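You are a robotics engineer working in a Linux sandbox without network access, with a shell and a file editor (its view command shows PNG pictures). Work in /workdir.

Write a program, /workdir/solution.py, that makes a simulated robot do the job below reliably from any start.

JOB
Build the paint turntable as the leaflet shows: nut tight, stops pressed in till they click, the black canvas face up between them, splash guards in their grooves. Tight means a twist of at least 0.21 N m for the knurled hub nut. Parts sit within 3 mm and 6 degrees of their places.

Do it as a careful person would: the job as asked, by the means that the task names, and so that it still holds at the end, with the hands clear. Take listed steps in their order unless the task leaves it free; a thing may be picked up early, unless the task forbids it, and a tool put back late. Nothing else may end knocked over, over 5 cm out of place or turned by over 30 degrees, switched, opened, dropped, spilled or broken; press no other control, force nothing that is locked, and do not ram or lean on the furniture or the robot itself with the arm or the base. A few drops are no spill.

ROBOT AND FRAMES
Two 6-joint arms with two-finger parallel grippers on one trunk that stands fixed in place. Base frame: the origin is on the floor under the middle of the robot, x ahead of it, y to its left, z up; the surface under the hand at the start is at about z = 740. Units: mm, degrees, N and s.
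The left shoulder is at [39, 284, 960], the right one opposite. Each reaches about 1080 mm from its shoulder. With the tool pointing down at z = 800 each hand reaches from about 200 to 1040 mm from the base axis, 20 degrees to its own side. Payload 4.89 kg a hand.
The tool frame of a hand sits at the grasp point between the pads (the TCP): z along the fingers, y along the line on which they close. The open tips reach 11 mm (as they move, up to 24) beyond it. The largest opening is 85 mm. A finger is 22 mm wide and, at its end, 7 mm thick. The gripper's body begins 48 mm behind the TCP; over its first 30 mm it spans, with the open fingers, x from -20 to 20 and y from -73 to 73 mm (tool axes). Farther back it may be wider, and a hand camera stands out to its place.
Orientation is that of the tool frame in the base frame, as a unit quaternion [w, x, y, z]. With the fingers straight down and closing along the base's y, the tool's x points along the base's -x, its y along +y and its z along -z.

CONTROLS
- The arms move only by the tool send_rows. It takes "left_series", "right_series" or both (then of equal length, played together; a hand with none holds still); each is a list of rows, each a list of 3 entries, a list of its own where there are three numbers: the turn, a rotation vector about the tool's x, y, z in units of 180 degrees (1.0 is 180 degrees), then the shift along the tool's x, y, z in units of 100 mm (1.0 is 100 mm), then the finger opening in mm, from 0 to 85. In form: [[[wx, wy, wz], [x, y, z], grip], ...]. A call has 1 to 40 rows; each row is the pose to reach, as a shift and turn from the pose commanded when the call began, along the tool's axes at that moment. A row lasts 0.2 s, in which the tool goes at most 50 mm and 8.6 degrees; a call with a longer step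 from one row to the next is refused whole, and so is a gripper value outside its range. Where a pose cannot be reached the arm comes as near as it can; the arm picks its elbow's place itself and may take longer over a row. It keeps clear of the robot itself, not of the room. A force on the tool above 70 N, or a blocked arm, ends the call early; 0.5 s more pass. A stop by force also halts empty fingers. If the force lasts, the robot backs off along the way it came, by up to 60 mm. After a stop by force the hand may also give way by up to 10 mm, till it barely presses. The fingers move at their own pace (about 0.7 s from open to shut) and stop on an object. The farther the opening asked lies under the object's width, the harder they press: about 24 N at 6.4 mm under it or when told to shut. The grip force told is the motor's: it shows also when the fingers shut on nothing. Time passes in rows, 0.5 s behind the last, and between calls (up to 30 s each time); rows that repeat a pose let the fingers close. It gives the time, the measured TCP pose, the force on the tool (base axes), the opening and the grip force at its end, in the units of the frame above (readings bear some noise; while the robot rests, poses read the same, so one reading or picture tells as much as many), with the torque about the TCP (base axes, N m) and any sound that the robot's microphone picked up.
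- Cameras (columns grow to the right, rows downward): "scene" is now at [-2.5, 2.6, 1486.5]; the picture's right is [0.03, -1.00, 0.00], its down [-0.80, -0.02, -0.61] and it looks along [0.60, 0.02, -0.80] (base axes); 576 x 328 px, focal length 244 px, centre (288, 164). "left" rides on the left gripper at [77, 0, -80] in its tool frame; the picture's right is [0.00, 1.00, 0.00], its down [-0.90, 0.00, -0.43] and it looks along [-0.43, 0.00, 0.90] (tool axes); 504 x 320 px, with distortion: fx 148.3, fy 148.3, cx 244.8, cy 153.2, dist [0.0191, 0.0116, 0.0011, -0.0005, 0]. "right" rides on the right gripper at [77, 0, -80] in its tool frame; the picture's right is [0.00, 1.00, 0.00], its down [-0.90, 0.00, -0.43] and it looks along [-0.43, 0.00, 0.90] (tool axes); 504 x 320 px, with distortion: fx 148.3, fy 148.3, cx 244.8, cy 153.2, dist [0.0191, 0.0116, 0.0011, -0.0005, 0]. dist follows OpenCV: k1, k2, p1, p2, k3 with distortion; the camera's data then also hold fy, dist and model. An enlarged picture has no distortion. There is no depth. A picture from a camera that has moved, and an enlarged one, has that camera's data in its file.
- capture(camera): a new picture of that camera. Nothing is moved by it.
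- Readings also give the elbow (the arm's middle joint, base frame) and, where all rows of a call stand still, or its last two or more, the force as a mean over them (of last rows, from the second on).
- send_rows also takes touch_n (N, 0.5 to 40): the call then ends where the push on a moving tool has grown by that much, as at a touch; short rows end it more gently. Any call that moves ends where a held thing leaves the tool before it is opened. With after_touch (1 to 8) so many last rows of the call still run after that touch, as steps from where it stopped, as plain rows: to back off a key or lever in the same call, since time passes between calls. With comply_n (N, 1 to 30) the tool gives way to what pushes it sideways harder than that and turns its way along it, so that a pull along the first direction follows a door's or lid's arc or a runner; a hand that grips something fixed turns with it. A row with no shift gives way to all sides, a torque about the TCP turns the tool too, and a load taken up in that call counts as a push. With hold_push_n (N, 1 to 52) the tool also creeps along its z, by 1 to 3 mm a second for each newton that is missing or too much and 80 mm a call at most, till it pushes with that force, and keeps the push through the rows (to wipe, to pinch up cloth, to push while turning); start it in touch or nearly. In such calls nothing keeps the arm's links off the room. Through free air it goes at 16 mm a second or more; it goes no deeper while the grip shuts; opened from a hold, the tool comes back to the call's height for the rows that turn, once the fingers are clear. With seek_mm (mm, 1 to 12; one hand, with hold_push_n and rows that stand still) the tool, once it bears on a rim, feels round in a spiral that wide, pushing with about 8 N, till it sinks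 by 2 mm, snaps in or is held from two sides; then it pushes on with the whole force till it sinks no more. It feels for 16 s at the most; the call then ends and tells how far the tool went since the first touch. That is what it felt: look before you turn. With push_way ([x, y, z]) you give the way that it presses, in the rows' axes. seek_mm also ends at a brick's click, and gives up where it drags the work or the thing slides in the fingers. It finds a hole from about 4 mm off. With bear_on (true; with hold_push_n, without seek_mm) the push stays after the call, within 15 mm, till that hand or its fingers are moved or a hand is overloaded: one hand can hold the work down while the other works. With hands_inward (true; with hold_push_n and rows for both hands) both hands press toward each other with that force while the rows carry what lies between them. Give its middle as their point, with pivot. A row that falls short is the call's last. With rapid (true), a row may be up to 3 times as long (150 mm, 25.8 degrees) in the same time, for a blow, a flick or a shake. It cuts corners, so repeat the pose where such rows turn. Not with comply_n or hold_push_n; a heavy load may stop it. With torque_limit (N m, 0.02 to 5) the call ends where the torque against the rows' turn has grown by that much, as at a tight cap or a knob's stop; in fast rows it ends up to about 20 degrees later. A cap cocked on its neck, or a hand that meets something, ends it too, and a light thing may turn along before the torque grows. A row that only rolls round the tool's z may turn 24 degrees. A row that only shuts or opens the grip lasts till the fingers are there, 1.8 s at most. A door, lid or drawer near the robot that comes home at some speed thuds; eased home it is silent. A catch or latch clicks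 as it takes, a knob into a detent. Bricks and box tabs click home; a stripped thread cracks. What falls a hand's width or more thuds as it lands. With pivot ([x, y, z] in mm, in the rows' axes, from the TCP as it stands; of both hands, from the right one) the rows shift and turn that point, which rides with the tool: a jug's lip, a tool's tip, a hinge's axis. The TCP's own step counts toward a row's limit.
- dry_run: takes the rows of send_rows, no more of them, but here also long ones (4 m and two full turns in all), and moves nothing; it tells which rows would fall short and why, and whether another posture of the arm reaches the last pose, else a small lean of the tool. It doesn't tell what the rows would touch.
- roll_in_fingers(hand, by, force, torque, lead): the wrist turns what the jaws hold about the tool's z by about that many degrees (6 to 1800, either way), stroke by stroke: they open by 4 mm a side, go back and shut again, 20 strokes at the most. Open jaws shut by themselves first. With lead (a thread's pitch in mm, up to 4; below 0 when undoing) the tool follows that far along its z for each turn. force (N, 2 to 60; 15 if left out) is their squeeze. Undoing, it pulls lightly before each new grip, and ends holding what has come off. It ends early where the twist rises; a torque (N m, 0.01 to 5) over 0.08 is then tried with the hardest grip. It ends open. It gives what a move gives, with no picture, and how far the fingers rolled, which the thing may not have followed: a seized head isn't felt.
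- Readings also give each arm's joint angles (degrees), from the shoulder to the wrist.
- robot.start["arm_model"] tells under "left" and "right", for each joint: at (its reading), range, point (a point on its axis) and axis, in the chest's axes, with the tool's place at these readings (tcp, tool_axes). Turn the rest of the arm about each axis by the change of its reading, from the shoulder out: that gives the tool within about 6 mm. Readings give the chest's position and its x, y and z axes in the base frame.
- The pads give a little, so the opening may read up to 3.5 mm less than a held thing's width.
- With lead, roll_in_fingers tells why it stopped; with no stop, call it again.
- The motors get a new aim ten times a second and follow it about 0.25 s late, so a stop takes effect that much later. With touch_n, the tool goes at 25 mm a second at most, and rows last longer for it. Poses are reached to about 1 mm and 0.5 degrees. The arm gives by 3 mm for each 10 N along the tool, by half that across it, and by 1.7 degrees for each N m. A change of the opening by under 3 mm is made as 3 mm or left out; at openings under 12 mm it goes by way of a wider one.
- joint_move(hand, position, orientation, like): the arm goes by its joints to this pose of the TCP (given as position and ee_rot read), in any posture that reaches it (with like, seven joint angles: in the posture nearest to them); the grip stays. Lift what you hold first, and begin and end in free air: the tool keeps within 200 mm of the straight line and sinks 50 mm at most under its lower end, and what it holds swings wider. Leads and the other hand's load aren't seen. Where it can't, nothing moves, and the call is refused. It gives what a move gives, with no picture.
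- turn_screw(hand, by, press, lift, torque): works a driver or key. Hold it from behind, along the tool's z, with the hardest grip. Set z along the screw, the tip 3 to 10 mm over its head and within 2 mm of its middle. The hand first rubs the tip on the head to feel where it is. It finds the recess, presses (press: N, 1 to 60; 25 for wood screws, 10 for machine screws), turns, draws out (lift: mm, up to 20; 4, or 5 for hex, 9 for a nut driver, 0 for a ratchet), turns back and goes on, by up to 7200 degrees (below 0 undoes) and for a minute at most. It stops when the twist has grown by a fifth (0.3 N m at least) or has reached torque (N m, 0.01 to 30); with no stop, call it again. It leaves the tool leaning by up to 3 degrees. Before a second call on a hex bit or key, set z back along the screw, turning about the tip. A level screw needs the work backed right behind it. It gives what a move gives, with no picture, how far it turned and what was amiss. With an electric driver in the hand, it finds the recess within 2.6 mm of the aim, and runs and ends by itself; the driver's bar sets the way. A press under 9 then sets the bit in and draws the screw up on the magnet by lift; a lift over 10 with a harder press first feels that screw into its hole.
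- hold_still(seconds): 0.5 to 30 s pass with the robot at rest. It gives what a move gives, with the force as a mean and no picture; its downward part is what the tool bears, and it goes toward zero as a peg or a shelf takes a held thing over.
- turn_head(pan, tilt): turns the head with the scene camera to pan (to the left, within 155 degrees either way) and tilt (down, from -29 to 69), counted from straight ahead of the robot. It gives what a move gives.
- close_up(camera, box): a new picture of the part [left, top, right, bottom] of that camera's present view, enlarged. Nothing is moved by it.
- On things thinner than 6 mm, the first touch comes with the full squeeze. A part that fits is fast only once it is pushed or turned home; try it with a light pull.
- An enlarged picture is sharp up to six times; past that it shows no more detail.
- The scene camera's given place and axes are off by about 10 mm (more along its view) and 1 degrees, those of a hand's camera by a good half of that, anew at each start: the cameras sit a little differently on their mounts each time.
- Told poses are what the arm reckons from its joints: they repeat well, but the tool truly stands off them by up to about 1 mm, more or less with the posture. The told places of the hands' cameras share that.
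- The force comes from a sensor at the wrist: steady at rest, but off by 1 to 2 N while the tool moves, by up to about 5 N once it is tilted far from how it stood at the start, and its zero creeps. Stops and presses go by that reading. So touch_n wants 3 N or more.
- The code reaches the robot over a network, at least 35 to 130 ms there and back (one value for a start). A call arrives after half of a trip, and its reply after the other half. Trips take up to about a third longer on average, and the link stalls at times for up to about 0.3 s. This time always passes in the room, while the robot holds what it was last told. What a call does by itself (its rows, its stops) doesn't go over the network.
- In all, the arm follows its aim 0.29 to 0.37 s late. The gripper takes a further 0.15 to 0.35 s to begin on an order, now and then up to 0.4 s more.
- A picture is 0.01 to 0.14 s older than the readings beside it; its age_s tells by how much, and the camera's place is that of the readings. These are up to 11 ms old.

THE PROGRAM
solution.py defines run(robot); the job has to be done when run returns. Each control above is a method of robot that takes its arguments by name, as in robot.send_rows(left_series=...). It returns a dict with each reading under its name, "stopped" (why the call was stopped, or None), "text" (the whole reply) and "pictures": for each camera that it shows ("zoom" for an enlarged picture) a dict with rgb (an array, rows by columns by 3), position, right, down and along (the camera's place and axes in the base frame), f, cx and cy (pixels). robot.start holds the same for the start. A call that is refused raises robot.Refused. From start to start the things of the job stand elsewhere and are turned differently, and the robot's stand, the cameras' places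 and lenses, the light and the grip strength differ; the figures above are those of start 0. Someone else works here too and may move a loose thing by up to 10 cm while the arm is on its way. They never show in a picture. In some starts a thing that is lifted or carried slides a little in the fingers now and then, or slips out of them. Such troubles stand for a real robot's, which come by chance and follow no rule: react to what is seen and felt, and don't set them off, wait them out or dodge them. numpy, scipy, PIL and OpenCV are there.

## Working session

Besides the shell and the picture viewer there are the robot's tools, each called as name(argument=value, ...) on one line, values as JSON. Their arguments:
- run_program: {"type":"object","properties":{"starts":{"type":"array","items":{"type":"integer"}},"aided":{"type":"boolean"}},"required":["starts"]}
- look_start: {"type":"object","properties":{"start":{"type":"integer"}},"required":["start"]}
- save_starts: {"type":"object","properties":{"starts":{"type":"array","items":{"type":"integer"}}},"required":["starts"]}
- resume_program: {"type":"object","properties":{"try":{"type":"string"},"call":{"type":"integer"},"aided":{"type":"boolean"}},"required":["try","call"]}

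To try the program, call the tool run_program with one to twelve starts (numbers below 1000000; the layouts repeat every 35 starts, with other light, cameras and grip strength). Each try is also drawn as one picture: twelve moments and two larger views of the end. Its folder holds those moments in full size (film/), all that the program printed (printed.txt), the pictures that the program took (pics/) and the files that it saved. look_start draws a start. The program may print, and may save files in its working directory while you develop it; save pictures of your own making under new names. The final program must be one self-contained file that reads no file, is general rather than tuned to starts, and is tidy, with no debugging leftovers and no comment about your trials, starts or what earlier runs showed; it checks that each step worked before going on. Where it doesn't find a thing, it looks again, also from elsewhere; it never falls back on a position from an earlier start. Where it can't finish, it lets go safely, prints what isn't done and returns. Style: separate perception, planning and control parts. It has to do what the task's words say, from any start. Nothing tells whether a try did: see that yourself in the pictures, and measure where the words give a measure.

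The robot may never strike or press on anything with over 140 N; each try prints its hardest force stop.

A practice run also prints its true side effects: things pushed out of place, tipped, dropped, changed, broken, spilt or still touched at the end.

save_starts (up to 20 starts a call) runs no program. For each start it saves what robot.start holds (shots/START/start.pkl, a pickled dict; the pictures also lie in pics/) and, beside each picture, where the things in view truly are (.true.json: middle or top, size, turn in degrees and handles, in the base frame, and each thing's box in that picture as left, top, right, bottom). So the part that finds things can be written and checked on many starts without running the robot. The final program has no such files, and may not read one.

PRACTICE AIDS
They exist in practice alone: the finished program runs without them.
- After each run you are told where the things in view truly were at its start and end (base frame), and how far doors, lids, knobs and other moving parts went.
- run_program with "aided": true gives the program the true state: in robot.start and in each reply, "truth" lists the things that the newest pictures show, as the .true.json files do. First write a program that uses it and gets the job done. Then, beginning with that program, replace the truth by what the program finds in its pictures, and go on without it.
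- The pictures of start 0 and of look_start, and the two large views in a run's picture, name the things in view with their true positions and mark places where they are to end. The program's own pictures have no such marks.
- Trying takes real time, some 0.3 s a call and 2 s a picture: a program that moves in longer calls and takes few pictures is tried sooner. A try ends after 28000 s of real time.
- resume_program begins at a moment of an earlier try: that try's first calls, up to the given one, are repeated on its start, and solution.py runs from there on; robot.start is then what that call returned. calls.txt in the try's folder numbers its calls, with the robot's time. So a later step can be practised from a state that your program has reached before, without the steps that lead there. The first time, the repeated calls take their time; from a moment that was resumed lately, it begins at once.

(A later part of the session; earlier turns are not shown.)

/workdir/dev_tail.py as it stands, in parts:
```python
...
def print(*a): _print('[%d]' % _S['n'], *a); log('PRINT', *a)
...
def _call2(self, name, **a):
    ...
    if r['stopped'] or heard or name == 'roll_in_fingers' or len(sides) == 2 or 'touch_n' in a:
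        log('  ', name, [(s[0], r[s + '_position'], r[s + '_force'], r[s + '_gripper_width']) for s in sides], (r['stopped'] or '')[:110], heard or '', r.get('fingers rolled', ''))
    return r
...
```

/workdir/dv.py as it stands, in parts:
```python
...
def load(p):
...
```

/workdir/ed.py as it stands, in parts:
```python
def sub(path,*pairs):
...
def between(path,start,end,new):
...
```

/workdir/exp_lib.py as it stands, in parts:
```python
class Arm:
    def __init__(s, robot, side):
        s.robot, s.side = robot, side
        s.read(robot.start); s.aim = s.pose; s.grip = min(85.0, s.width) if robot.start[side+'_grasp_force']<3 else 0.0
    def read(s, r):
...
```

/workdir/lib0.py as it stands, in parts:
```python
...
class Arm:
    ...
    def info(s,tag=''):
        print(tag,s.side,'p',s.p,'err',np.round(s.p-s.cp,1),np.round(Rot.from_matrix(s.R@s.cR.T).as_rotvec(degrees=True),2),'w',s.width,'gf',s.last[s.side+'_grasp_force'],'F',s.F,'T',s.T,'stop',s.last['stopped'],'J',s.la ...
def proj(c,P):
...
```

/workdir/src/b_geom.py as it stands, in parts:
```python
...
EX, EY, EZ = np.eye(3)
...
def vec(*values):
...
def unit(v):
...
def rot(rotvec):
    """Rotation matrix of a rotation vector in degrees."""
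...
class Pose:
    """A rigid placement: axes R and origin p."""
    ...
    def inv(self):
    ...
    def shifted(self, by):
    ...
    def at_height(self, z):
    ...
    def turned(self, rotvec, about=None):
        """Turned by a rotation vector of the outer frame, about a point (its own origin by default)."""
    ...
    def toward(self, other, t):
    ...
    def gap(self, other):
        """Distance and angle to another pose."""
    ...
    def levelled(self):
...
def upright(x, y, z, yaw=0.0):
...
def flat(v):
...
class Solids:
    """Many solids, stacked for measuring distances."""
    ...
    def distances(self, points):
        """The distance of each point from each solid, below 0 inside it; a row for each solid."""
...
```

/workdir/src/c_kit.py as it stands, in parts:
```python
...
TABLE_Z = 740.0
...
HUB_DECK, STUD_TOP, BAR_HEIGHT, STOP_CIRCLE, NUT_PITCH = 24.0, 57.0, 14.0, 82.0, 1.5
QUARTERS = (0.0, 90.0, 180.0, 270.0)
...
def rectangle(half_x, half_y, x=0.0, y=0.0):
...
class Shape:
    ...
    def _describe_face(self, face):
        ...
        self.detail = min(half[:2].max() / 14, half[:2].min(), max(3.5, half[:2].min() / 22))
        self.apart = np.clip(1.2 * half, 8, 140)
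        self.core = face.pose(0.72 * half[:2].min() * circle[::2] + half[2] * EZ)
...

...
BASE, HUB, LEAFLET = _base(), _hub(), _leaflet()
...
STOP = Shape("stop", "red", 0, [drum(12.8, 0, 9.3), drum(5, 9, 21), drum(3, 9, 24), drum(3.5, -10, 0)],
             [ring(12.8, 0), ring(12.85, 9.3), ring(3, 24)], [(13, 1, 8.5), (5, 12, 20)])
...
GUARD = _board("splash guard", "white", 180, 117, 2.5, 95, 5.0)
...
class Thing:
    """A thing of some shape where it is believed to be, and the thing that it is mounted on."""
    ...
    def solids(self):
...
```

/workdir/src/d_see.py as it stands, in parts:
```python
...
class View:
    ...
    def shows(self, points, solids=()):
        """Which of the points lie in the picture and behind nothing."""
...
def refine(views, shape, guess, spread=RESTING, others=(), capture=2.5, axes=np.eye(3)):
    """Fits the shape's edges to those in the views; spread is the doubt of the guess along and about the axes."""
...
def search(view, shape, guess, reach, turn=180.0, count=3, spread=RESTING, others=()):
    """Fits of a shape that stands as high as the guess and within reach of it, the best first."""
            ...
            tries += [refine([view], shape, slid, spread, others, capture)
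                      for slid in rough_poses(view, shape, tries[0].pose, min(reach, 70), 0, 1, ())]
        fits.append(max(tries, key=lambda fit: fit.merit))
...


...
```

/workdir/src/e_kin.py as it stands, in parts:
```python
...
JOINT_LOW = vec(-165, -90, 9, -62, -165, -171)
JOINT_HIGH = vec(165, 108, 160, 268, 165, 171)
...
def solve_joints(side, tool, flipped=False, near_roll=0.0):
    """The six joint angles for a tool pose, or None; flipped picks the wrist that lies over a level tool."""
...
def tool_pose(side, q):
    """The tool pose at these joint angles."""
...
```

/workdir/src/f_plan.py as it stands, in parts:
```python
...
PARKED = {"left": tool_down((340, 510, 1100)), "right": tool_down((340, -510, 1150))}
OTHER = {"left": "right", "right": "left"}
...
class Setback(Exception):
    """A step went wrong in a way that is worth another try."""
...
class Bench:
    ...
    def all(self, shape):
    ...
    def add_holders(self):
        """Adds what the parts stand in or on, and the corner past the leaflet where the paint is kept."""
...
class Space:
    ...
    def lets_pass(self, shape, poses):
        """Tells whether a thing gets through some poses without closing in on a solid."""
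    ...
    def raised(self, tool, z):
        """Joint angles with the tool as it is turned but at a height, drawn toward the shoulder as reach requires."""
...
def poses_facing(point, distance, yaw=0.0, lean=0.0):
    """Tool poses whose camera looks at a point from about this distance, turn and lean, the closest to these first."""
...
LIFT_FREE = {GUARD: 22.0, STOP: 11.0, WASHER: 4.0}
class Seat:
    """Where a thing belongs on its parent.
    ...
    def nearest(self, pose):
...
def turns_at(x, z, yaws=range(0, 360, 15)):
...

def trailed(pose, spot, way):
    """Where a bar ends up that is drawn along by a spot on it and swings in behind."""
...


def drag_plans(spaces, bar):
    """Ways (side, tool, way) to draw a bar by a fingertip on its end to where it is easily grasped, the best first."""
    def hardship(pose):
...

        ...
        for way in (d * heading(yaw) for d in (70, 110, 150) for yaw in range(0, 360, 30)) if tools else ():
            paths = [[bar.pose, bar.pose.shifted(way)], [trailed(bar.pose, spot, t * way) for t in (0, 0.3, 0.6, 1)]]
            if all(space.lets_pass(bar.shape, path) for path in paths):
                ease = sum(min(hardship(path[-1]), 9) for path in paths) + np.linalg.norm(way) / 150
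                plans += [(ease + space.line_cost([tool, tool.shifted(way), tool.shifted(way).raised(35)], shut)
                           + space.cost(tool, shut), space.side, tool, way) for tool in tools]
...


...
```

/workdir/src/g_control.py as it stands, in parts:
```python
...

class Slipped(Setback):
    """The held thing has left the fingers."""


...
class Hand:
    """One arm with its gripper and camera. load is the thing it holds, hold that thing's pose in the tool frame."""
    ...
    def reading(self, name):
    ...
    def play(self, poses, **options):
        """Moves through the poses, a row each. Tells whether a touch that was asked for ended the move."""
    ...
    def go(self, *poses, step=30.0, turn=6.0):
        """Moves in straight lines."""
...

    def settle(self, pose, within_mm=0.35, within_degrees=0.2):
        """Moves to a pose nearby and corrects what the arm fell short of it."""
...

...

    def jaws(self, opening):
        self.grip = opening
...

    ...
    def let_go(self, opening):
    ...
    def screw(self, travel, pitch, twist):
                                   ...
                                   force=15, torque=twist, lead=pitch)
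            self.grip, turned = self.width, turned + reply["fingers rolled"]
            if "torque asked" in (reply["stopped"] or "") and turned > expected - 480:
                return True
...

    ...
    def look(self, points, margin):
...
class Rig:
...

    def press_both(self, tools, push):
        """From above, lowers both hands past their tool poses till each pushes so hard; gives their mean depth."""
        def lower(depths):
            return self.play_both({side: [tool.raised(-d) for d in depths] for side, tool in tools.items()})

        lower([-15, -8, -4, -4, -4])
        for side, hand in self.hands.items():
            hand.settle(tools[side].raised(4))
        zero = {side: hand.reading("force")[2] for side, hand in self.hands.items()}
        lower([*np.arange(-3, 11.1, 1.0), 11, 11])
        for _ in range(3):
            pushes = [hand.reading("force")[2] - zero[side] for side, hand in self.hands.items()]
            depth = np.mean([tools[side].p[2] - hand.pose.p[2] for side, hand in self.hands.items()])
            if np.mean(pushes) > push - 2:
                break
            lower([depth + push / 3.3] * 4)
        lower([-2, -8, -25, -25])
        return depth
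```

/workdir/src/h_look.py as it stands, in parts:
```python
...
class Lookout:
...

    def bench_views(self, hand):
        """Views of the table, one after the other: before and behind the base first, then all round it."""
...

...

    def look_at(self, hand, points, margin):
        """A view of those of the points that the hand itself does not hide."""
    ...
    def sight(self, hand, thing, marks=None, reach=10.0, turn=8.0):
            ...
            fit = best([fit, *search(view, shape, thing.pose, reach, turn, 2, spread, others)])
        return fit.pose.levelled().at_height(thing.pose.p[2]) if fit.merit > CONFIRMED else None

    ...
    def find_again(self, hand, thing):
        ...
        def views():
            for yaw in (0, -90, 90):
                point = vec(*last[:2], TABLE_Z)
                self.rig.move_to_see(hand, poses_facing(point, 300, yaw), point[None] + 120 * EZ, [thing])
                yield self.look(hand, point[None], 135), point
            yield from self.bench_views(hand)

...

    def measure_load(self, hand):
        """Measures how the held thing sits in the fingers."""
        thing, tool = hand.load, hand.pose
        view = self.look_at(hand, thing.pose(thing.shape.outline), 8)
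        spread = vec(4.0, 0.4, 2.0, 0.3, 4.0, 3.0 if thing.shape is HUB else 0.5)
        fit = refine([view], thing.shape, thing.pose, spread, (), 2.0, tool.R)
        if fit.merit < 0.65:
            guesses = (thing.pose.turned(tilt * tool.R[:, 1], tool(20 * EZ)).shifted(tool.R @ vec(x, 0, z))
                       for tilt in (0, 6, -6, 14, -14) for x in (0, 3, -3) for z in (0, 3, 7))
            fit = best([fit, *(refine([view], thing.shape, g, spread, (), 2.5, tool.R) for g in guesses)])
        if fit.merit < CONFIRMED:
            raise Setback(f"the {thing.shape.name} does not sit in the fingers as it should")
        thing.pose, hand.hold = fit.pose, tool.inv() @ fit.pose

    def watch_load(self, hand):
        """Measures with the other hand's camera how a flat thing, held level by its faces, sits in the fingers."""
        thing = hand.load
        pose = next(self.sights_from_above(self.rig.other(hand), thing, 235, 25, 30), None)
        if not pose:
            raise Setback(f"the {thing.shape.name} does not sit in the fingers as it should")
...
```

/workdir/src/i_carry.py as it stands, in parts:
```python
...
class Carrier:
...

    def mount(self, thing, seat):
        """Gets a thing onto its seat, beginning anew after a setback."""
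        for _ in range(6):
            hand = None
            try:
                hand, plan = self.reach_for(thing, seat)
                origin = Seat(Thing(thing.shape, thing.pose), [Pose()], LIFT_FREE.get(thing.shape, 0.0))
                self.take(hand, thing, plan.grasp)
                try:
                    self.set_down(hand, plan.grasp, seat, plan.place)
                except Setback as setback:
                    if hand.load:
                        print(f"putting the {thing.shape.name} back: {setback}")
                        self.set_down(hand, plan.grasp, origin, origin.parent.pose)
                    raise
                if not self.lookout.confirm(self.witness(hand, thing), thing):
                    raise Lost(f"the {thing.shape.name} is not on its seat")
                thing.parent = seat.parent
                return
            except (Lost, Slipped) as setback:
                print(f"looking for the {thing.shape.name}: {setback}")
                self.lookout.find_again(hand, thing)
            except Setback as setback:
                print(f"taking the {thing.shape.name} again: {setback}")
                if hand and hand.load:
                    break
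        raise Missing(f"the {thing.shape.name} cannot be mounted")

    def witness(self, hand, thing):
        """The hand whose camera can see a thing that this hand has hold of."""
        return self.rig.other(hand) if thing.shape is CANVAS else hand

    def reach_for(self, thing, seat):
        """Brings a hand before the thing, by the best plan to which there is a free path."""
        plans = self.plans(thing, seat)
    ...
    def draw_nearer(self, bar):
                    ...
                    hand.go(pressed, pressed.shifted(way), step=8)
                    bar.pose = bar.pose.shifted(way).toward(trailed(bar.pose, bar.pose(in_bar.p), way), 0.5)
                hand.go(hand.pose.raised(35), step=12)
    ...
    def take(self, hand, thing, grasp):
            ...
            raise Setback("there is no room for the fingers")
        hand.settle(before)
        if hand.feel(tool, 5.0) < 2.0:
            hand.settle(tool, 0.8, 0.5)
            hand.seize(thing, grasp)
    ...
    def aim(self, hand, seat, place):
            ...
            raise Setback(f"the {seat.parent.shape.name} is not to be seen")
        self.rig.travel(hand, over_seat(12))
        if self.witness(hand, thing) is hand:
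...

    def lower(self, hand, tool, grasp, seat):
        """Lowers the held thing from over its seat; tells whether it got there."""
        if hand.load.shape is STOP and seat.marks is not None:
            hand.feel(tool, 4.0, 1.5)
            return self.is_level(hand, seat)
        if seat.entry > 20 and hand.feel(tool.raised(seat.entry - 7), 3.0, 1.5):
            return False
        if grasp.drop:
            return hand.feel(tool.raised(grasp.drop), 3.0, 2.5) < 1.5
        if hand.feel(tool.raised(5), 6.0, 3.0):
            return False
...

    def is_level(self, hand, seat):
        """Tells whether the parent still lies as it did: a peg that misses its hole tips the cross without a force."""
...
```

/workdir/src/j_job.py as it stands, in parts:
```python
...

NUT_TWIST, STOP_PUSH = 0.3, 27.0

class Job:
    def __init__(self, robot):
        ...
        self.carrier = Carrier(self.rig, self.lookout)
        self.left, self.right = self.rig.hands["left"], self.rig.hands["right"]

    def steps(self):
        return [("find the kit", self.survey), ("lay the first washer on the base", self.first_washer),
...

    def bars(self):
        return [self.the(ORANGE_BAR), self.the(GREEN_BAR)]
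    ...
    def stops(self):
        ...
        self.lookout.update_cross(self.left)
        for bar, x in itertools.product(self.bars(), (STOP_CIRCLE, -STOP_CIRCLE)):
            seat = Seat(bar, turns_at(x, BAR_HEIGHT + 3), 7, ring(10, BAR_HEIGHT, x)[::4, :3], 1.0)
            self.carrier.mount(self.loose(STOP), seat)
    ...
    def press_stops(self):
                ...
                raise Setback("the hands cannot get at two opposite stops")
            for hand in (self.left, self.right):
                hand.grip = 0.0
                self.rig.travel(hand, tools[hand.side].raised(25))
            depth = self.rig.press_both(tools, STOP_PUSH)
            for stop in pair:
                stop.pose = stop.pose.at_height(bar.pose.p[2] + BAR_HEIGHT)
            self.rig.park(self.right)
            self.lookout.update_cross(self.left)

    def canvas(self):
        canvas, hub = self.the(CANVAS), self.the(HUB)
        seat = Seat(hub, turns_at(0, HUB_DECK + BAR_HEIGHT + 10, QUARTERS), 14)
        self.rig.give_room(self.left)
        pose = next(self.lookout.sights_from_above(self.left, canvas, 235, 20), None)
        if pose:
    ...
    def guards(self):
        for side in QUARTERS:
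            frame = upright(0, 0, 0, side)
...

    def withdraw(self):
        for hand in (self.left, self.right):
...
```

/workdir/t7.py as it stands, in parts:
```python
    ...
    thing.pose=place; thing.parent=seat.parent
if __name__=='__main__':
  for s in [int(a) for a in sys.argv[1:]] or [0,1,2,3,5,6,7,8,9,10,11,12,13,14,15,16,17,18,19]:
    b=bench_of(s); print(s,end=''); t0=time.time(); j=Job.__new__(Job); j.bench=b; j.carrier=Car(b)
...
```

```bash
cd /workdir && cat > /tmp/e.py <<'E'
import sys; sys.path.insert(0,'/workdir')
from ed import *
sub('src/c_kit.py','self.apart = np.clip(1.2 * half, 8, 140)','self.apart = np.clip(1.2 * half, 8, 140) * (1.6 if self.period == 180 else 1.0)')
sub('src/d_see.py','min(reach, 70), 0, 1, ())]','min(reach, 120), 0, 1, ())]')
# planning
between('src/f_plan.py','def trailed(','def drag_plans','')
between('src/f_plan.py','            paths = [[bar.pose, bar','                plans += [(ease','''            if space.lets_pass(bar.shape, [bar.pose, bar.pose.shifted(way)]):
                ease = 2 * min(hardship(bar.pose.shifted(way)), 9) + np.linalg.norm(way) / 150
''')
# control
between('src/g_control.py','    def settle(','    def jaws(','''    def settle(self, pose, within_mm=0.55, within_degrees=0.35):
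        """Moves to a pose nearby and corrects what the arm fell short of it."""
        for _ in range(3):
            if np.all(self.pose.gap(pose) < vec(within_mm, within_degrees)):
                return
            self.go(pose)
        if np.any(self.pose.gap(pose) > vec(3, 2)):
            raise Setback(f"the {self.side} hand does not get to {pose.p.round()}")

    def feel(self, pose, force, step=4.0):
        """Moves toward a pose till something pushes back; gives the way that was left, 0 without a touch."""
        here = self.pose
        count = 1 + int(max(here.gap(pose) / vec(step, 4.0)))
        touched = self.play([here.toward(pose, (k + 1) / count) for k in range(count)], touch_n=force)
        return max(0.0, (pose.p - self.pose.p) @ unit(pose.p - here.p)) if touched else 0.0

    def thread_down(self, tool, heights, enough):
        """Sinks through some heights over a tool pose, going on from wherever a lead-in pushes the hand.

        Tells whether it got down to the height that is enough.
        """
        floor, height = tool.p[2], math.inf
        for _ in range(8):
            rest = [tool.at_height(floor + h) for h in heights if h < height - 0.5]
            touched = self.play(rest, touch_n=3.5)
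            tool, last, height = self.pose, height, self.pose.p[2] - floor
            if not touched or height < enough or height > last - 0.6:
                break
        return height < enough

''')
sub('src/g_control.py','''    def press_both(self, tools, push):
        """From above, lowers both hands past their tool poses till each pushes so hard; gives their mean depth."""
        def lower(depths):
            return self.play_both({side: [tool.raised(-d) for d in depths] for side, tool in tools.items()})

        lower([-15, -8, -4, -4, -4])
        for side, hand in self.hands.items():
            hand.settle(tools[side].raised(4))
        zero = {side: hand.reading("force")[2] for side, hand in self.hands.items()}
        lower([*np.arange(-3, 11.1, 1.0), 11, 11])
        for _ in range(3):
            pushes = [hand.reading("force")[2] - zero[side] for side, hand in self.hands.items()]
            depth = np.mean([tools[side].p[2] - hand.pose.p[2] for side, hand in self.hands.items()])
            if np.mean(pushes) > push - 2:
                break
            lower([depth + push / 3.3] * 4)
        lower([-2, -8, -25, -25])
        return depth''','''    def press_both(self, tools, push):
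        """From above, lowers both hands past their tool poses till each pushes so hard; counts the clicks heard."""
        def move(depths):
            return self.play_both({side: [tool.raised(-d) for d in depths] for side, tool in tools.items()})

        move([-15, -8, -4, -4, -4])
        zero = {side: hand.reading("force")[2] for side, hand in self.hands.items()}
        clicks = move([*np.arange(-3, 6.1, 1.0), 6, 6])["text"].count("snap")
        for _ in range(3):
            lacking = {side: push - hand.reading("force")[2] + zero[side] for side, hand in self.hands.items()}
            if max(lacking.values()) < 3:
                break
            deeper = {side: [hand.pose.raised(-GIVE * lacking[side] * t) for t in (0.3, 0.6, 1, 1, 1)]
                      for side, hand in self.hands.items()}
            clicks += self.play_both(deeper)["text"].count("snap")
        move([-4, -10, -20, -35, -35])
        return clicks''',
'''class Slipped(Setback):''','''GIVE = 0.3  # how far an arm yields along its tool for each newton


class Slipped(Setback):''')
# looking
between('src/h_look.py','    def bench_views(','    def look_at(','''    def view_table(self, hand, point, yaw, half_size=(150, 200), without=()):
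        """A view of the table round a point, if the hand can get to one."""
        try:
            self.rig.move_to_see(hand, poses_facing(point, 350, yaw), point[None] + 130 * EZ, without)
        except NoWay:
            return
        yield self.look(hand, point + np.array([(*c, 40) for c in rectangle(*half_size)]), 0), point

    def bench_views(self, hand):
        """Views of the table, one after the other: before and behind the base first, then all round it."""
        spots = [(-295, -100), (300, -40), (-160, 80), (-295, -250), (0, 150), (300, 130), (300, -200), (0, -100)]
        for yaw, (x, y) in itertools.product((0, -60), spots):
            yield from self.view_table(hand, self.bench.base.pose.p + vec(x, y, 0), yaw)

    def sightings(self, view, shape, near, floor, reach, but=None):
        """Fits that could be a thing of this shape which is not yet known, or is the one thing left out."""
        others = self.bench.solids([but])
        fits = search(view, shape, upright(*near[:2], floor), reach, count=3 + STOCK[shape][0], others=others)
        return [fit for fit in fits if fit.merit > FOUND and self.in_sight(fit, shape, but) > 0.55]

    def in_sight(self, fit, shape, but=None):
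        return fit.matches[0].view.shows(fit.pose(shape.spots), self.bench.solids([but])).mean()

    def is_vacant(self, shape, pose, but=None):
        known = [s for t in (self.bench.base, self.bench.leaflet, *self.bench.things) if t is not but for s in t.solids()]
        inner = np.vstack([shape.spots, shape.core]) - 0.8 * EZ
        return Solids(known).distances(pose(inner)).min() > -0.5

    def take_stock(self, hand):
        """Finds all parts of the kit, looking from more and more places till none is missing."""
        def missing():
            return [shape for shape, (count, _) in STOCK.items() if len(self.bench.all(shape)) < count]

        def views():
            for number, view in enumerate(self.bench_views(hand)):
                yield view
                for shape in missing() if number % 4 == 2 else ():
                    for fellow in self.bench.all(shape)[:1]:
                        yield from self.view_table(hand, fellow.pose.at_height(TABLE_Z).p, -8 * number)

        seen = []
        for number, (view, point) in enumerate(views()):
            seen += [(fit, shape) for shape in missing()
                     for fit in self.sightings(view, shape, point, TABLE_Z + STOCK[shape][1], 340)]
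            if number >= 2:
                for fit, shape in sorted(seen, key=lambda s: -s[0].merit * self.in_sight(*s)):
                    pose = fit.pose.levelled().at_height(TABLE_Z + STOCK[shape][1])
                    if shape in missing() and self.is_vacant(shape, pose) and self.in_sight(fit, shape) > 0.4:
                        self.bench.things.append(Thing(shape, pose))
                if not missing():
                    self.bench.add_holders()
                    return
        raise Missing("not found: " + ", ".join(shape.name for shape in missing()))

''')
sub('src/h_look.py','''        return fit.pose.levelled().at_height(thing.pose.p[2]) if fit.merit > CONFIRMED else None''',
'''        is_seen = fit.merit > CONFIRMED or (marks is not None and fit.support > 0.75)
        return fit.pose.levelled().at_height(thing.pose.p[2]) if is_seen else None''',
'''            for yaw in (0, -90, 90):
                point = vec(*last[:2], TABLE_Z)
                self.rig.move_to_see(hand, poses_facing(point, 300, yaw), point[None] + 120 * EZ, [thing])
                yield self.look(hand, point[None], 135), point
''','''            for yaw in (0, -90, 90):
                yield from self.view_table(hand, vec(*last[:2], TABLE_Z), yaw, (140, 150), [thing])
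''')
between('src/h_look.py','    def measure_load(','    def watch_load(','''    def measure_load(self, hand):
        """Measures how the held thing sits in the fingers.

        One view tells its depth poorly, so that is taken from the grasp unless the thing is seen to have slid.
        """
        thing, tool = hand.load, hand.pose
        view = self.look_at(hand, thing.pose(thing.shape.outline), 8)
        spin = 3.0 if thing.shape is HUB else 0.5
        fit = refine([view], thing.shape, thing.pose, vec(4, 2, 0.05, 0.2, 0.3 + thing.shape.radius / 60, spin), (), 2.0, tool.R)
        if fit.merit < 0.65 or fit.pose.gap(thing.pose)[0] > 2.0:
            guesses = (thing.pose.turned(tilt * tool.R[:, 1], tool(20 * EZ)).shifted(tool.R @ vec(x, 0, z))
                       for tilt in (0, 6, -6, 14, -14) for x in (0, 3, -3) for z in (0, 3, 7))
            fit = best([fit, *(refine([view], thing.shape, guess, vec(4, 1, 2, 0.3, 4, spin), (), 2.5, tool.R)
                               for guess in guesses)])
        if fit.merit < CONFIRMED:
            raise Setback(f"the {thing.shape.name} does not sit in the fingers as it should")
        thing.pose, hand.hold = fit.pose, tool.inv() @ fit.pose

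''')
# carrying
between('src/i_carry.py','    def mount(','    def witness(','''    def mount(self, thing, seat):
        """Gets a thing onto its seat, beginning anew after a setback."""
        for _ in range(6):
            hand, plan = self.reach_for(thing, seat)
            try:
                self.carry(hand, thing, plan, seat)
            except (Lost, Slipped) as setback:
                print(f"{thing.shape.name}: {setback}")
            if self.is_seated(hand, thing, seat):
                thing.parent = seat.parent
                return
            self.lookout.find_again(hand, thing)
        raise Missing(f"the {thing.shape.name} cannot be mounted")

    def carry(self, hand, thing, plan, seat):
        """Takes a thing to its seat, or back if it does not go in."""
        origin = Seat(Thing(thing.shape, thing.pose), [Pose()], LIFT_FREE.get(thing.shape, 0.0))
        self.take(hand, thing, plan.grasp)
        try:
            self.set_down(hand, plan.grasp, seat, plan.place)
        except Setback:
            if hand.load:
                self.set_down(hand, plan.grasp, origin, origin.parent.pose)
            raise

    def is_seated(self, hand, thing, seat):
        """Looks whether a thing that left the hand at or over its seat lies on it."""
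        last, thing.pose = thing.pose, seat.nearest(thing.pose)
        if np.linalg.norm(flat(last.p - thing.pose.p)) < 12 and self.lookout.confirm(self.witness(hand, thing), thing):
            return True
        thing.pose = last
        return False

''')
sub('src/i_carry.py','bar.pose = bar.pose.shifted(way).toward(trailed(bar.pose, bar.pose(in_bar.p), way), 0.5)','bar.pose = bar.pose.shifted(way)',
'''        hand.settle(before)
        if hand.feel(tool, 5.0) < 2.0:
            hand.settle(tool, 0.8, 0.5)''','''        hand.settle(before, 1.5, 1.0)
        if hand.feel(tool, 5.0) < 2.0:
            hand.settle(tool, 1.0, 0.6)''',
'''self.rig.travel(hand, over_seat(12))''','''self.rig.travel(hand, over_seat(12 if seat.marks is None else 6))''')
between('src/i_carry.py','    def lower(','    def is_level(','''    def lower(self, hand, tool, grasp, seat):
        """Lowers the held thing from over its seat, slowly where it enters and where it lands; tells whether it got there."""
        if hand.load.shape is STOP and seat.marks is not None:
            return hand.feel(tool.raised(0.5), 4.0, 1.5) < 3 and self.is_level(hand, seat)
        heights, end = [seat.entry + 1.5], grasp.drop or -2.5
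        while heights[-1] > end:
            heights.append(max(end, heights[-1] - (4.5 if 8 < heights[-1] < seat.entry - 7 else 1.5)))
        return hand.thread_down(tool, heights, grasp.drop + 3)

''')
sub('src/j_job.py','''        for bar, x in itertools.product(self.bars(), (STOP_CIRCLE, -STOP_CIRCLE)):
            seat = Seat(bar, turns_at(x, BAR_HEIGHT + 3), 7,''','''        for bar, x in list(itertools.product(self.bars(), (STOP_CIRCLE, -STOP_CIRCLE)))[self.mounted(STOP):]:
            seat = Seat(bar, turns_at(x, BAR_HEIGHT + 1), 9,''',
'''    def bars(self):''','''    def mounted(self, shape):
        return sum(thing.parent is not None for thing in self.bench.all(shape))

    def bars(self):''',
'for side in QUARTERS:','for side in QUARTERS[self.mounted(GUARD):]:',
'''            for hand in (self.left, self.right):
                hand.grip = 0.0
                self.rig.travel(hand, tools[hand.side].raised(25))
            depth = self.rig.press_both(tools, STOP_PUSH)
            for stop in pair:
                stop.pose = stop.pose.at_height(bar.pose.p[2] + BAR_HEIGHT)
            self.rig.park(self.right)
            self.lookout.update_cross(self.left)
''','''            for hand in (self.left, self.right):
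                hand.grip = 0.0
                self.rig.travel(hand, tools[hand.side].raised(25))
            for push in STOP_PUSHES:
                self.clicks[bar] += self.rig.press_both(tools, push)
                if self.clicks[bar] >= 2:
                    break
            for stop in pair:
                stop.pose = stop.pose.at_height(bar.pose.p[2] + BAR_HEIGHT)
            self.rig.park(self.right)
            self.lookout.update_cross(self.left)
            if self.clicks[bar] < 2 and not all(self.lookout.confirm(self.left, stop) for stop in pair):
                raise Setback("a stop did not go home")
''','NUT_TWIST, STOP_PUSH = 0.3, 27.0','NUT_TWIST, STOP_PUSHES = 0.3, (27.0, 38.0)',
'''self.rig.hands["left"], self.rig.hands["right"]
''','''self.rig.hands["left"], self.rig.hands["right"]
        self.clicks = collections.Counter()
''')
between('src/j_job.py','    def withdraw(',None,'''    def perform(self, name, step):
        """Does a step, taking it up again after a setback."""
        for tries_left in (3, 2, 1, 0):
            try:
                return step()
            except Setback as setback:
                if not tries_left or self.left.load or self.right.load:
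                    raise
                print(f"Again: {name}, as {setback}.")

    def withdraw(self):
        """Sets down whatever a hand still holds and takes both hands away."""
        for hand in (self.left, self.right):
            try:
                if hand.load:
                    hand.feel(hand.pose.raised(TABLE_Z - 3 - hand.load.pose.p[2]), 4.0)
                    hand.let_go(min(85.0, hand.width + 12))
                    hand.go(hand.pose.shifted(-50 * hand.pose.R[:, 2]), step=14)
                if self.bench.leaflet:
                    self.rig.park(hand)
            except Setback as setback:
                print(f"The {hand.side} hand stays where it is: {setback}.")


def run(robot):
    job = Job(robot)
    steps = job.steps()
    try:
        while steps:
            job.perform(*steps[0])
            steps.pop(0)
    except (Missing, Setback) as reason:
        print(f"Stopped, as {reason}. Not done: {'; '.join(name for name, _ in steps)}.")
    job.withdraw()
''')
E
python3 /tmp/e.py
cat > fake.py <<'E'
"""kinematic stand-in: fake.py layouts..."""
exec(open('t7.py').read().split("\nif __name__")[0])
import traceback
class Fake:
    class Refused(Exception): pass
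    def __init__(s):
        s.q={k:solve_joints(k,PARKED[k]) for k in OTHER}; s.w={k:85. for k in OTHER}; s.t=0; s.n=0; s.job=None; s.worst=(99,)
        s.start=dict(s.read(),pictures={k:dict(f=148,cx=245,cy=153,rgb=np.zeros((320,504,3))) for k in OTHER})
    def read(s):
        d=dict(stopped=None,text='snap snap',time_s=s.t)
        for k in OTHER:
            p=tool_pose(k,s.q[k]); x,y,z,w=Rotation.from_matrix(p.R).as_quat()
            d.update({k+'_position':p.p,k+'_ee_rot':[w,x,y,z],k+'_force':[0,0,0],k+'_gripper_width':s.w[k],k+'_grasp_force':24,k+'_joint angles':np.insert(s.q[k],2,0)})
        return d
    def send_rows(s,touch_n=None,**a):
        s.n+=1
        for key,rows in a.items():
            k=key[:-7]; P=tool_pose(k,s.q[k]); last=P; assert 0<len(rows)<=40
            for w,x,g in rows:
                p=P@Pose(np.array(x)*100,rot(np.array(w)*180)); d=last.gap(p); assert d[0]<=50 and d[1]<=8.6,d; last=p
                q=solve_joints(k,p,near_roll=s.q[k][5])
                if q is None or np.any(q<JOINT_LOW-4) or np.any(q>JOINT_HIGH+4) or np.abs(q-s.q[k]).max()>25: print('  JOINTS',k,q,s.q[k]); assert q is not None
                s.q[k]=q
            h=s.job.rig.hands[k]; s.w[k]=max(g,s.w[k]) if h.load else g
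        s.t+=.2*len(rows)+.7
        return s.read()
    def roll_in_fingers(s,**a): return dict(s.read(),stopped='torque asked',**{'fingers rolled':2200})
_seize=Hand.seize
def seize(h,thing,g):
    j=h.jaws
    def jaws(o): j(o); h.link.robot.w[h.side]=g.width; h.link.readings[h.side+'_gripper_width']=g.width
    h.jaws=jaws; r=_seize(h,thing,g); del h.jaws; return r
Hand.seize=seize
Lookout.sight=lambda s,hand,thing,*a,**k: thing.pose
Lookout.measure_load=lambda s,h: None
_feel=Hand.feel
Hand.feel=lambda h,p,f,step=4.: _feel(h,p,f,step) or (1. if f==3. and step==2. else 0.)
def press(r,tools,push): r.play_both({k:[t.raised(d) for d in (15,0,35)] for k,t in tools.items()}); return 2
Rig.press_both=press
def make(s):
    R=Fake(); j=Job(R); R.job=j; b=bench_of(s); j.bench.__dict__.update(b.__dict__); return R,j
if __name__=='__main__':
  for s in [int(a) for a in sys.argv[1:]]:
    R,j=make(s); out=[]; c00=time.process_time()
    for name,f in j.steps()[1:]:
        t0,c0=R.t,time.process_time()
        try: j.perform(name,f)
        except Exception as e: print(s,name,repr(e),'' if isinstance(e,(Setback,Missing)) else traceback.format_exc()); break
        out.append('%.0f+%.0f'%(R.t-t0,time.process_time()-c0))
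    j.withdraw(); print(s,' '.join(out),'| total %.0f+%.0f'%(R.t,time.process_time()-c00),flush=True)
E
python3 fake.py 8 0
```

```text
8 23+3 26+3 22+3 20+3 52+6 29+3 22+3 27+1 86+10 38+9 67+11 24+1 106+6 | total 547+62
Again: lay in the canvas, as no free viewpoint for the right hand.
Again: lay in the canvas, as no free viewpoint for the left hand.
Again: lay in the canvas, as no free viewpoint for the left hand.
0 lay in the canvas NoWay('no free viewpoint for the left hand') 
0 23+3 22+3 21+3 33+2 25+2 28+3 21+3 27+1 84+9 41+6 | total 349+39
```

```bash
cd /workdir && ls && wc -l src/* && cat mk.py dev_tail.py
```

```text
cal.pkl
dev.py
dev_tail.py
dv.py
ed.py
exp_lib.py
fake.py
lib0.py
meas.py
mk.py
mk_exp.sh
mont.py
pics
reach_lib.py
reach_test.py
reach_test2.py
runs
shots
solution.py
src
start0
t1.py
t10.py
t11.py
t12.py
t13.py
t14.py
t15.py
t16.py
t17.py
t18.py
t19.py
t2.py
t3.py
t4.py
t5.py
t6.py
t7.py
t8.py
t9.py
truth_list.py
v
    16 src/a_head.py
   159 src/b_geom.py
   172 src/c_kit.py
   264 src/d_see.py
   110 src/e_kin.py
   394 src/f_plan.py
   252 src/g_control.py
   278 src/h_look.py
   174 src/i_carry.py
   249 src/j_job.py
  2068 total
"""mk.py [final] | [state.json] [last_step] [extra.py]"""
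import sys,os,json
src=''.join(open('src/'+f).read() for f in sorted(os.listdir('src')) if f.endswith('.py'))
a=sys.argv[1:]
if 'final' not in a:
    st=[x for x in a if x.endswith('.json')]; last=[int(x) for x in a if x.isdigit()]; ex=[x for x in a if x.endswith('.py')]
    R=json.load(open(st[0])) if st else None
    src+='\nRESUME = %r\nLAST = %d\n'%(R,last[0] if last else 99)+open('dev_tail.py').read()+''.join(open(x).read() for x in ex)
    if R: print('resume at call',R['n'],'step',R['step'])
open('solution.py','w').write(src); compile(src,'solution.py','exec')


# ---------------------------------------------------------------- development wrapper
import json, time, traceback
np.set_printoptions(precision=2, suppress=True, linewidth=200)
_LOG = open('log.txt', 'w'); _S = dict(n=RESUME['n'] if RESUME else 0, t=0, truth=[], pics=0)
SHAPES = {s.name: s for s in (BASE, HUB, LEAFLET, ORANGE_BAR, GREEN_BAR, WASHER, BEARING, NUT, STOP, CANVAS, GUARD)}
TRUE = {'base': 'turntable base', 'hub': 'turntable hub', 'stop': 'canvas stop', 'canvas': 'primed canvas'}
def log(*a):
    _LOG.write('[%d %.0fs] ' % (_S['n'], _S['t']) + ' '.join(str(x) for x in a) + '\n'); _LOG.flush()
_print = print
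def print(*a): _print('[%d]' % _S['n'], *a); log('PRINT', *a)
def vs_truth(shape, pose):
    zs = shape.edges[:, 2]; c = pose((0, 0, (zs.max() + (-10 if shape is STOP else 0)) / 2))
    T = [t for t in _S['truth'] if TRUE.get(shape.name, shape.name) in t['name'] and 'centre' in t]
    if not T: return ''
    t = min(T, key=lambda t: np.linalg.norm(c - t['centre']))
    return ' | err %s yaw %.1f truetilt %s' % ((c - t['centre']).round(1), wrap(pose.yaw - t['yaw'], shape.period or 1e-9) if shape.period else 0, t['tilt'])
_call = Link.call
def _call2(self, name, **a):
    _S['n'] += 1
    try: r = _call(self, name, **a)
    except Setback as e: log('REFUSED', name, e); raise
    _S['t'] = r.get('time_s', _S['t'])
    if name in ('close_up', 'capture'): _S['pics'] += 1; _S['truth'] = r.get('truth') or []
    heard = [l for l in r['text'].splitlines() if l.startswith('heard') or 'heard:' in l]
    sides = [s for s in OTHER if s + '_series' in a or a.get('hand') == s]
    if r['stopped'] or heard or name == 'roll_in_fingers' or len(sides) == 2 or 'touch_n' in a:
        log('  ', name, [(s[0], r[s + '_position'], r[s + '_force'], r[s + '_gripper_width']) for s in sides], (r['stopped'] or '')[:110], heard or '', r.get('fingers rolled', ''))
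    return r
Link.call = _call2
def wrap_method(cls, name, after=None, before=None):
    f = getattr(cls, name)
    def g(self, *a, **k):
        b = before(self, *a, **k) if before else None
        r = f(self, *a, **k)
        if after: after(self, r, b, *a, **k)
        return r
    setattr(cls, name, g)
_fits = []
_Fit = Fit.__init__
def _fit2(self, *a): _Fit(self, *a); _fits.append(self); del _fits[:-60]
Fit.__init__ = _fit2
def _bestfit():
    f = best(_fits)
    return 'no fit' if not f else 'merit %.2f sup %.2f col %.2f shown %.2f n %d (%d fits)' % (f.merit, f.support, f.colour, f.shown, f.count, len(_fits))
def _after_sight(self, r, b, hand, thing, *a, **k):
    log('sight', hand.side[0], thing.shape.name, _bestfit(), 'NONE' + vs_truth(thing.shape, thing.pose) if r is None else 'moved %s %.1f' % ((r.p - thing.pose.p)[:2], wrap(r.yaw - thing.pose.yaw)) + vs_truth(thing.shape, r))
wrap_method(Lookout, 'sight', _after_sight, lambda *a, **k: _fits.clear())
def _before_load(self, hand): _fits.clear(); return hand.hold
def _after_load(self, r, b, hand):
    log('load', hand.side[0], hand.load.shape.name, _bestfit(), 'hold change', hand.hold.p - b.p, rotvec_of(hand.hold.R @ b.R.T), vs_truth(hand.load.shape, hand.load.pose))
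wrap_method(Lookout, 'measure_load', _after_load, _before_load); wrap_method(Lookout, 'watch_load', _after_load, _before_load)
wrap_method(Lookout, 'calibrate', lambda s, r, b, h: log('cal', h.side, h.mount.p, rotvec_of(h.mount.R), vs_truth(BASE, s.bench.base.pose)))
wrap_method(Lookout, 'find_again', lambda s, r, b, h, t: log('found again', t.shape.name, t.pose.p, vs_truth(t.shape, t.pose)))
wrap_method(Lookout, 'find_base', lambda s, r, b, h: log('found base', s.bench.base.pose.p, vs_truth(BASE, s.bench.base.pose)))
wrap_method(Lookout, 'take_stock', lambda s, r, b, h: log('stock', s.bench.leaflet.pose.p, s.bench.leaflet.pose.yaw, [(t.shape.name[:5], *t.pose.p[:2].round().tolist()) for t in s.bench.things]))
wrap_method(Hand, 'seize', lambda s, r, b, t, g: log('seize', s.side[0], t.shape.name, r, 'width', s.width, 'force', s.reading('grasp_force'), 'tool', s.pose.p, s.pose.R[:, 2]))
wrap_method(Carrier, 'reach_for', lambda s, r, b, t, seat: log('plan', t.shape.name, r[1].side, 'cost %.1f' % r[1].cost, 'wide', r[1].grasp.wide, 'drop %.1f' % r[1].grasp.drop))
wrap_method(Carrier, 'lower', lambda s, r, b, h, tool, g, seat: log('lower', r, 'off', h.pose.p - tool.p))
wrap_method(Carrier, 'draw_nearer', lambda s, r, b, bar: log('dragged', b.p, b.yaw, '->', bar.pose.p, bar.pose.yaw), lambda s, bar: bar.pose)
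wrap_method(Rig, 'press_both', lambda s, r, b, *a: log('pressed', r))
def _P(p): return [p.p.tolist(), p.R.tolist()]
def dump(job, step):
    b = job.bench; things = [b.base, b.leaflet, *b.things]
    d = dict(n=_S['n'], step=step, things=[[t.shape.name, _P(t.pose), things.index(t.parent) if t.parent else None] for t in things],
             holders=[[_P(s.pose), s.half.tolist(), s.is_round] for s in b.holders],
             hands={s: dict(mount=_P(h.mount), brightness=h.brightness, grip=h.grip, lens={k: float(h.lens[k]) for k in ('f', 'cx', 'cy')}) for s, h in job.rig.hands.items()},
             readings={k: v for k, v in job.rig.link.readings.items() if k.startswith(('left_', 'right_'))})
    json.dump(d, open('state_%02d.json' % step, 'w'), default=lambda o: np.asarray(o).tolist())
def restore(robot):
    robot.start = {**RESUME['readings'], **robot.start, 'pictures': {s: dict(h['lens'], rgb=np.zeros((320, 504, 3))) for s, h in RESUME['hands'].items()}}
    job = Job(robot); b = job.bench
    things = [Thing(SHAPES[n], Pose(*p)) for n, p, _ in RESUME['things']]
    for t, (_, _, k) in zip(things, RESUME['things']): t.parent = None if k is None else things[k]
    b.base, b.leaflet, b.things = things[0], things[1], things[2:]
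    b.holders = [Solid(Pose(*p), h, r) for p, h, r in RESUME['holders']]
    for s, h in RESUME['hands'].items():
        hand = job.rig.hands[s]; hand.mount, hand.brightness, hand.grip = Pose(*h['mount']), h['brightness'], h['grip']
    return job
_steps = Job.steps
def _steps2(job):
    def wrapped(k, name, f):
        def g():
            if k: dump(job, k)
            log('=== STEP', k, name, 'cpu %.0f' % time.process_time(), 'pics', _S['pics']); f()
        return g
    return [(name, wrapped(k, name, f)) for k, (name, f) in enumerate(_steps(job))][RESUME['step'] if RESUME else 0:LAST + 1]
Job.steps = _steps2
_run, _Job = run, Job
def run(robot):
    global Job
    if RESUME:
        job = restore(robot); Job = lambda robot: job
    try: _run(robot)
    except Exception: print(traceback.format_exc()[-900:])
    log('END cpu %.0f' % time.process_time(), 'pics', _S['pics'])
```

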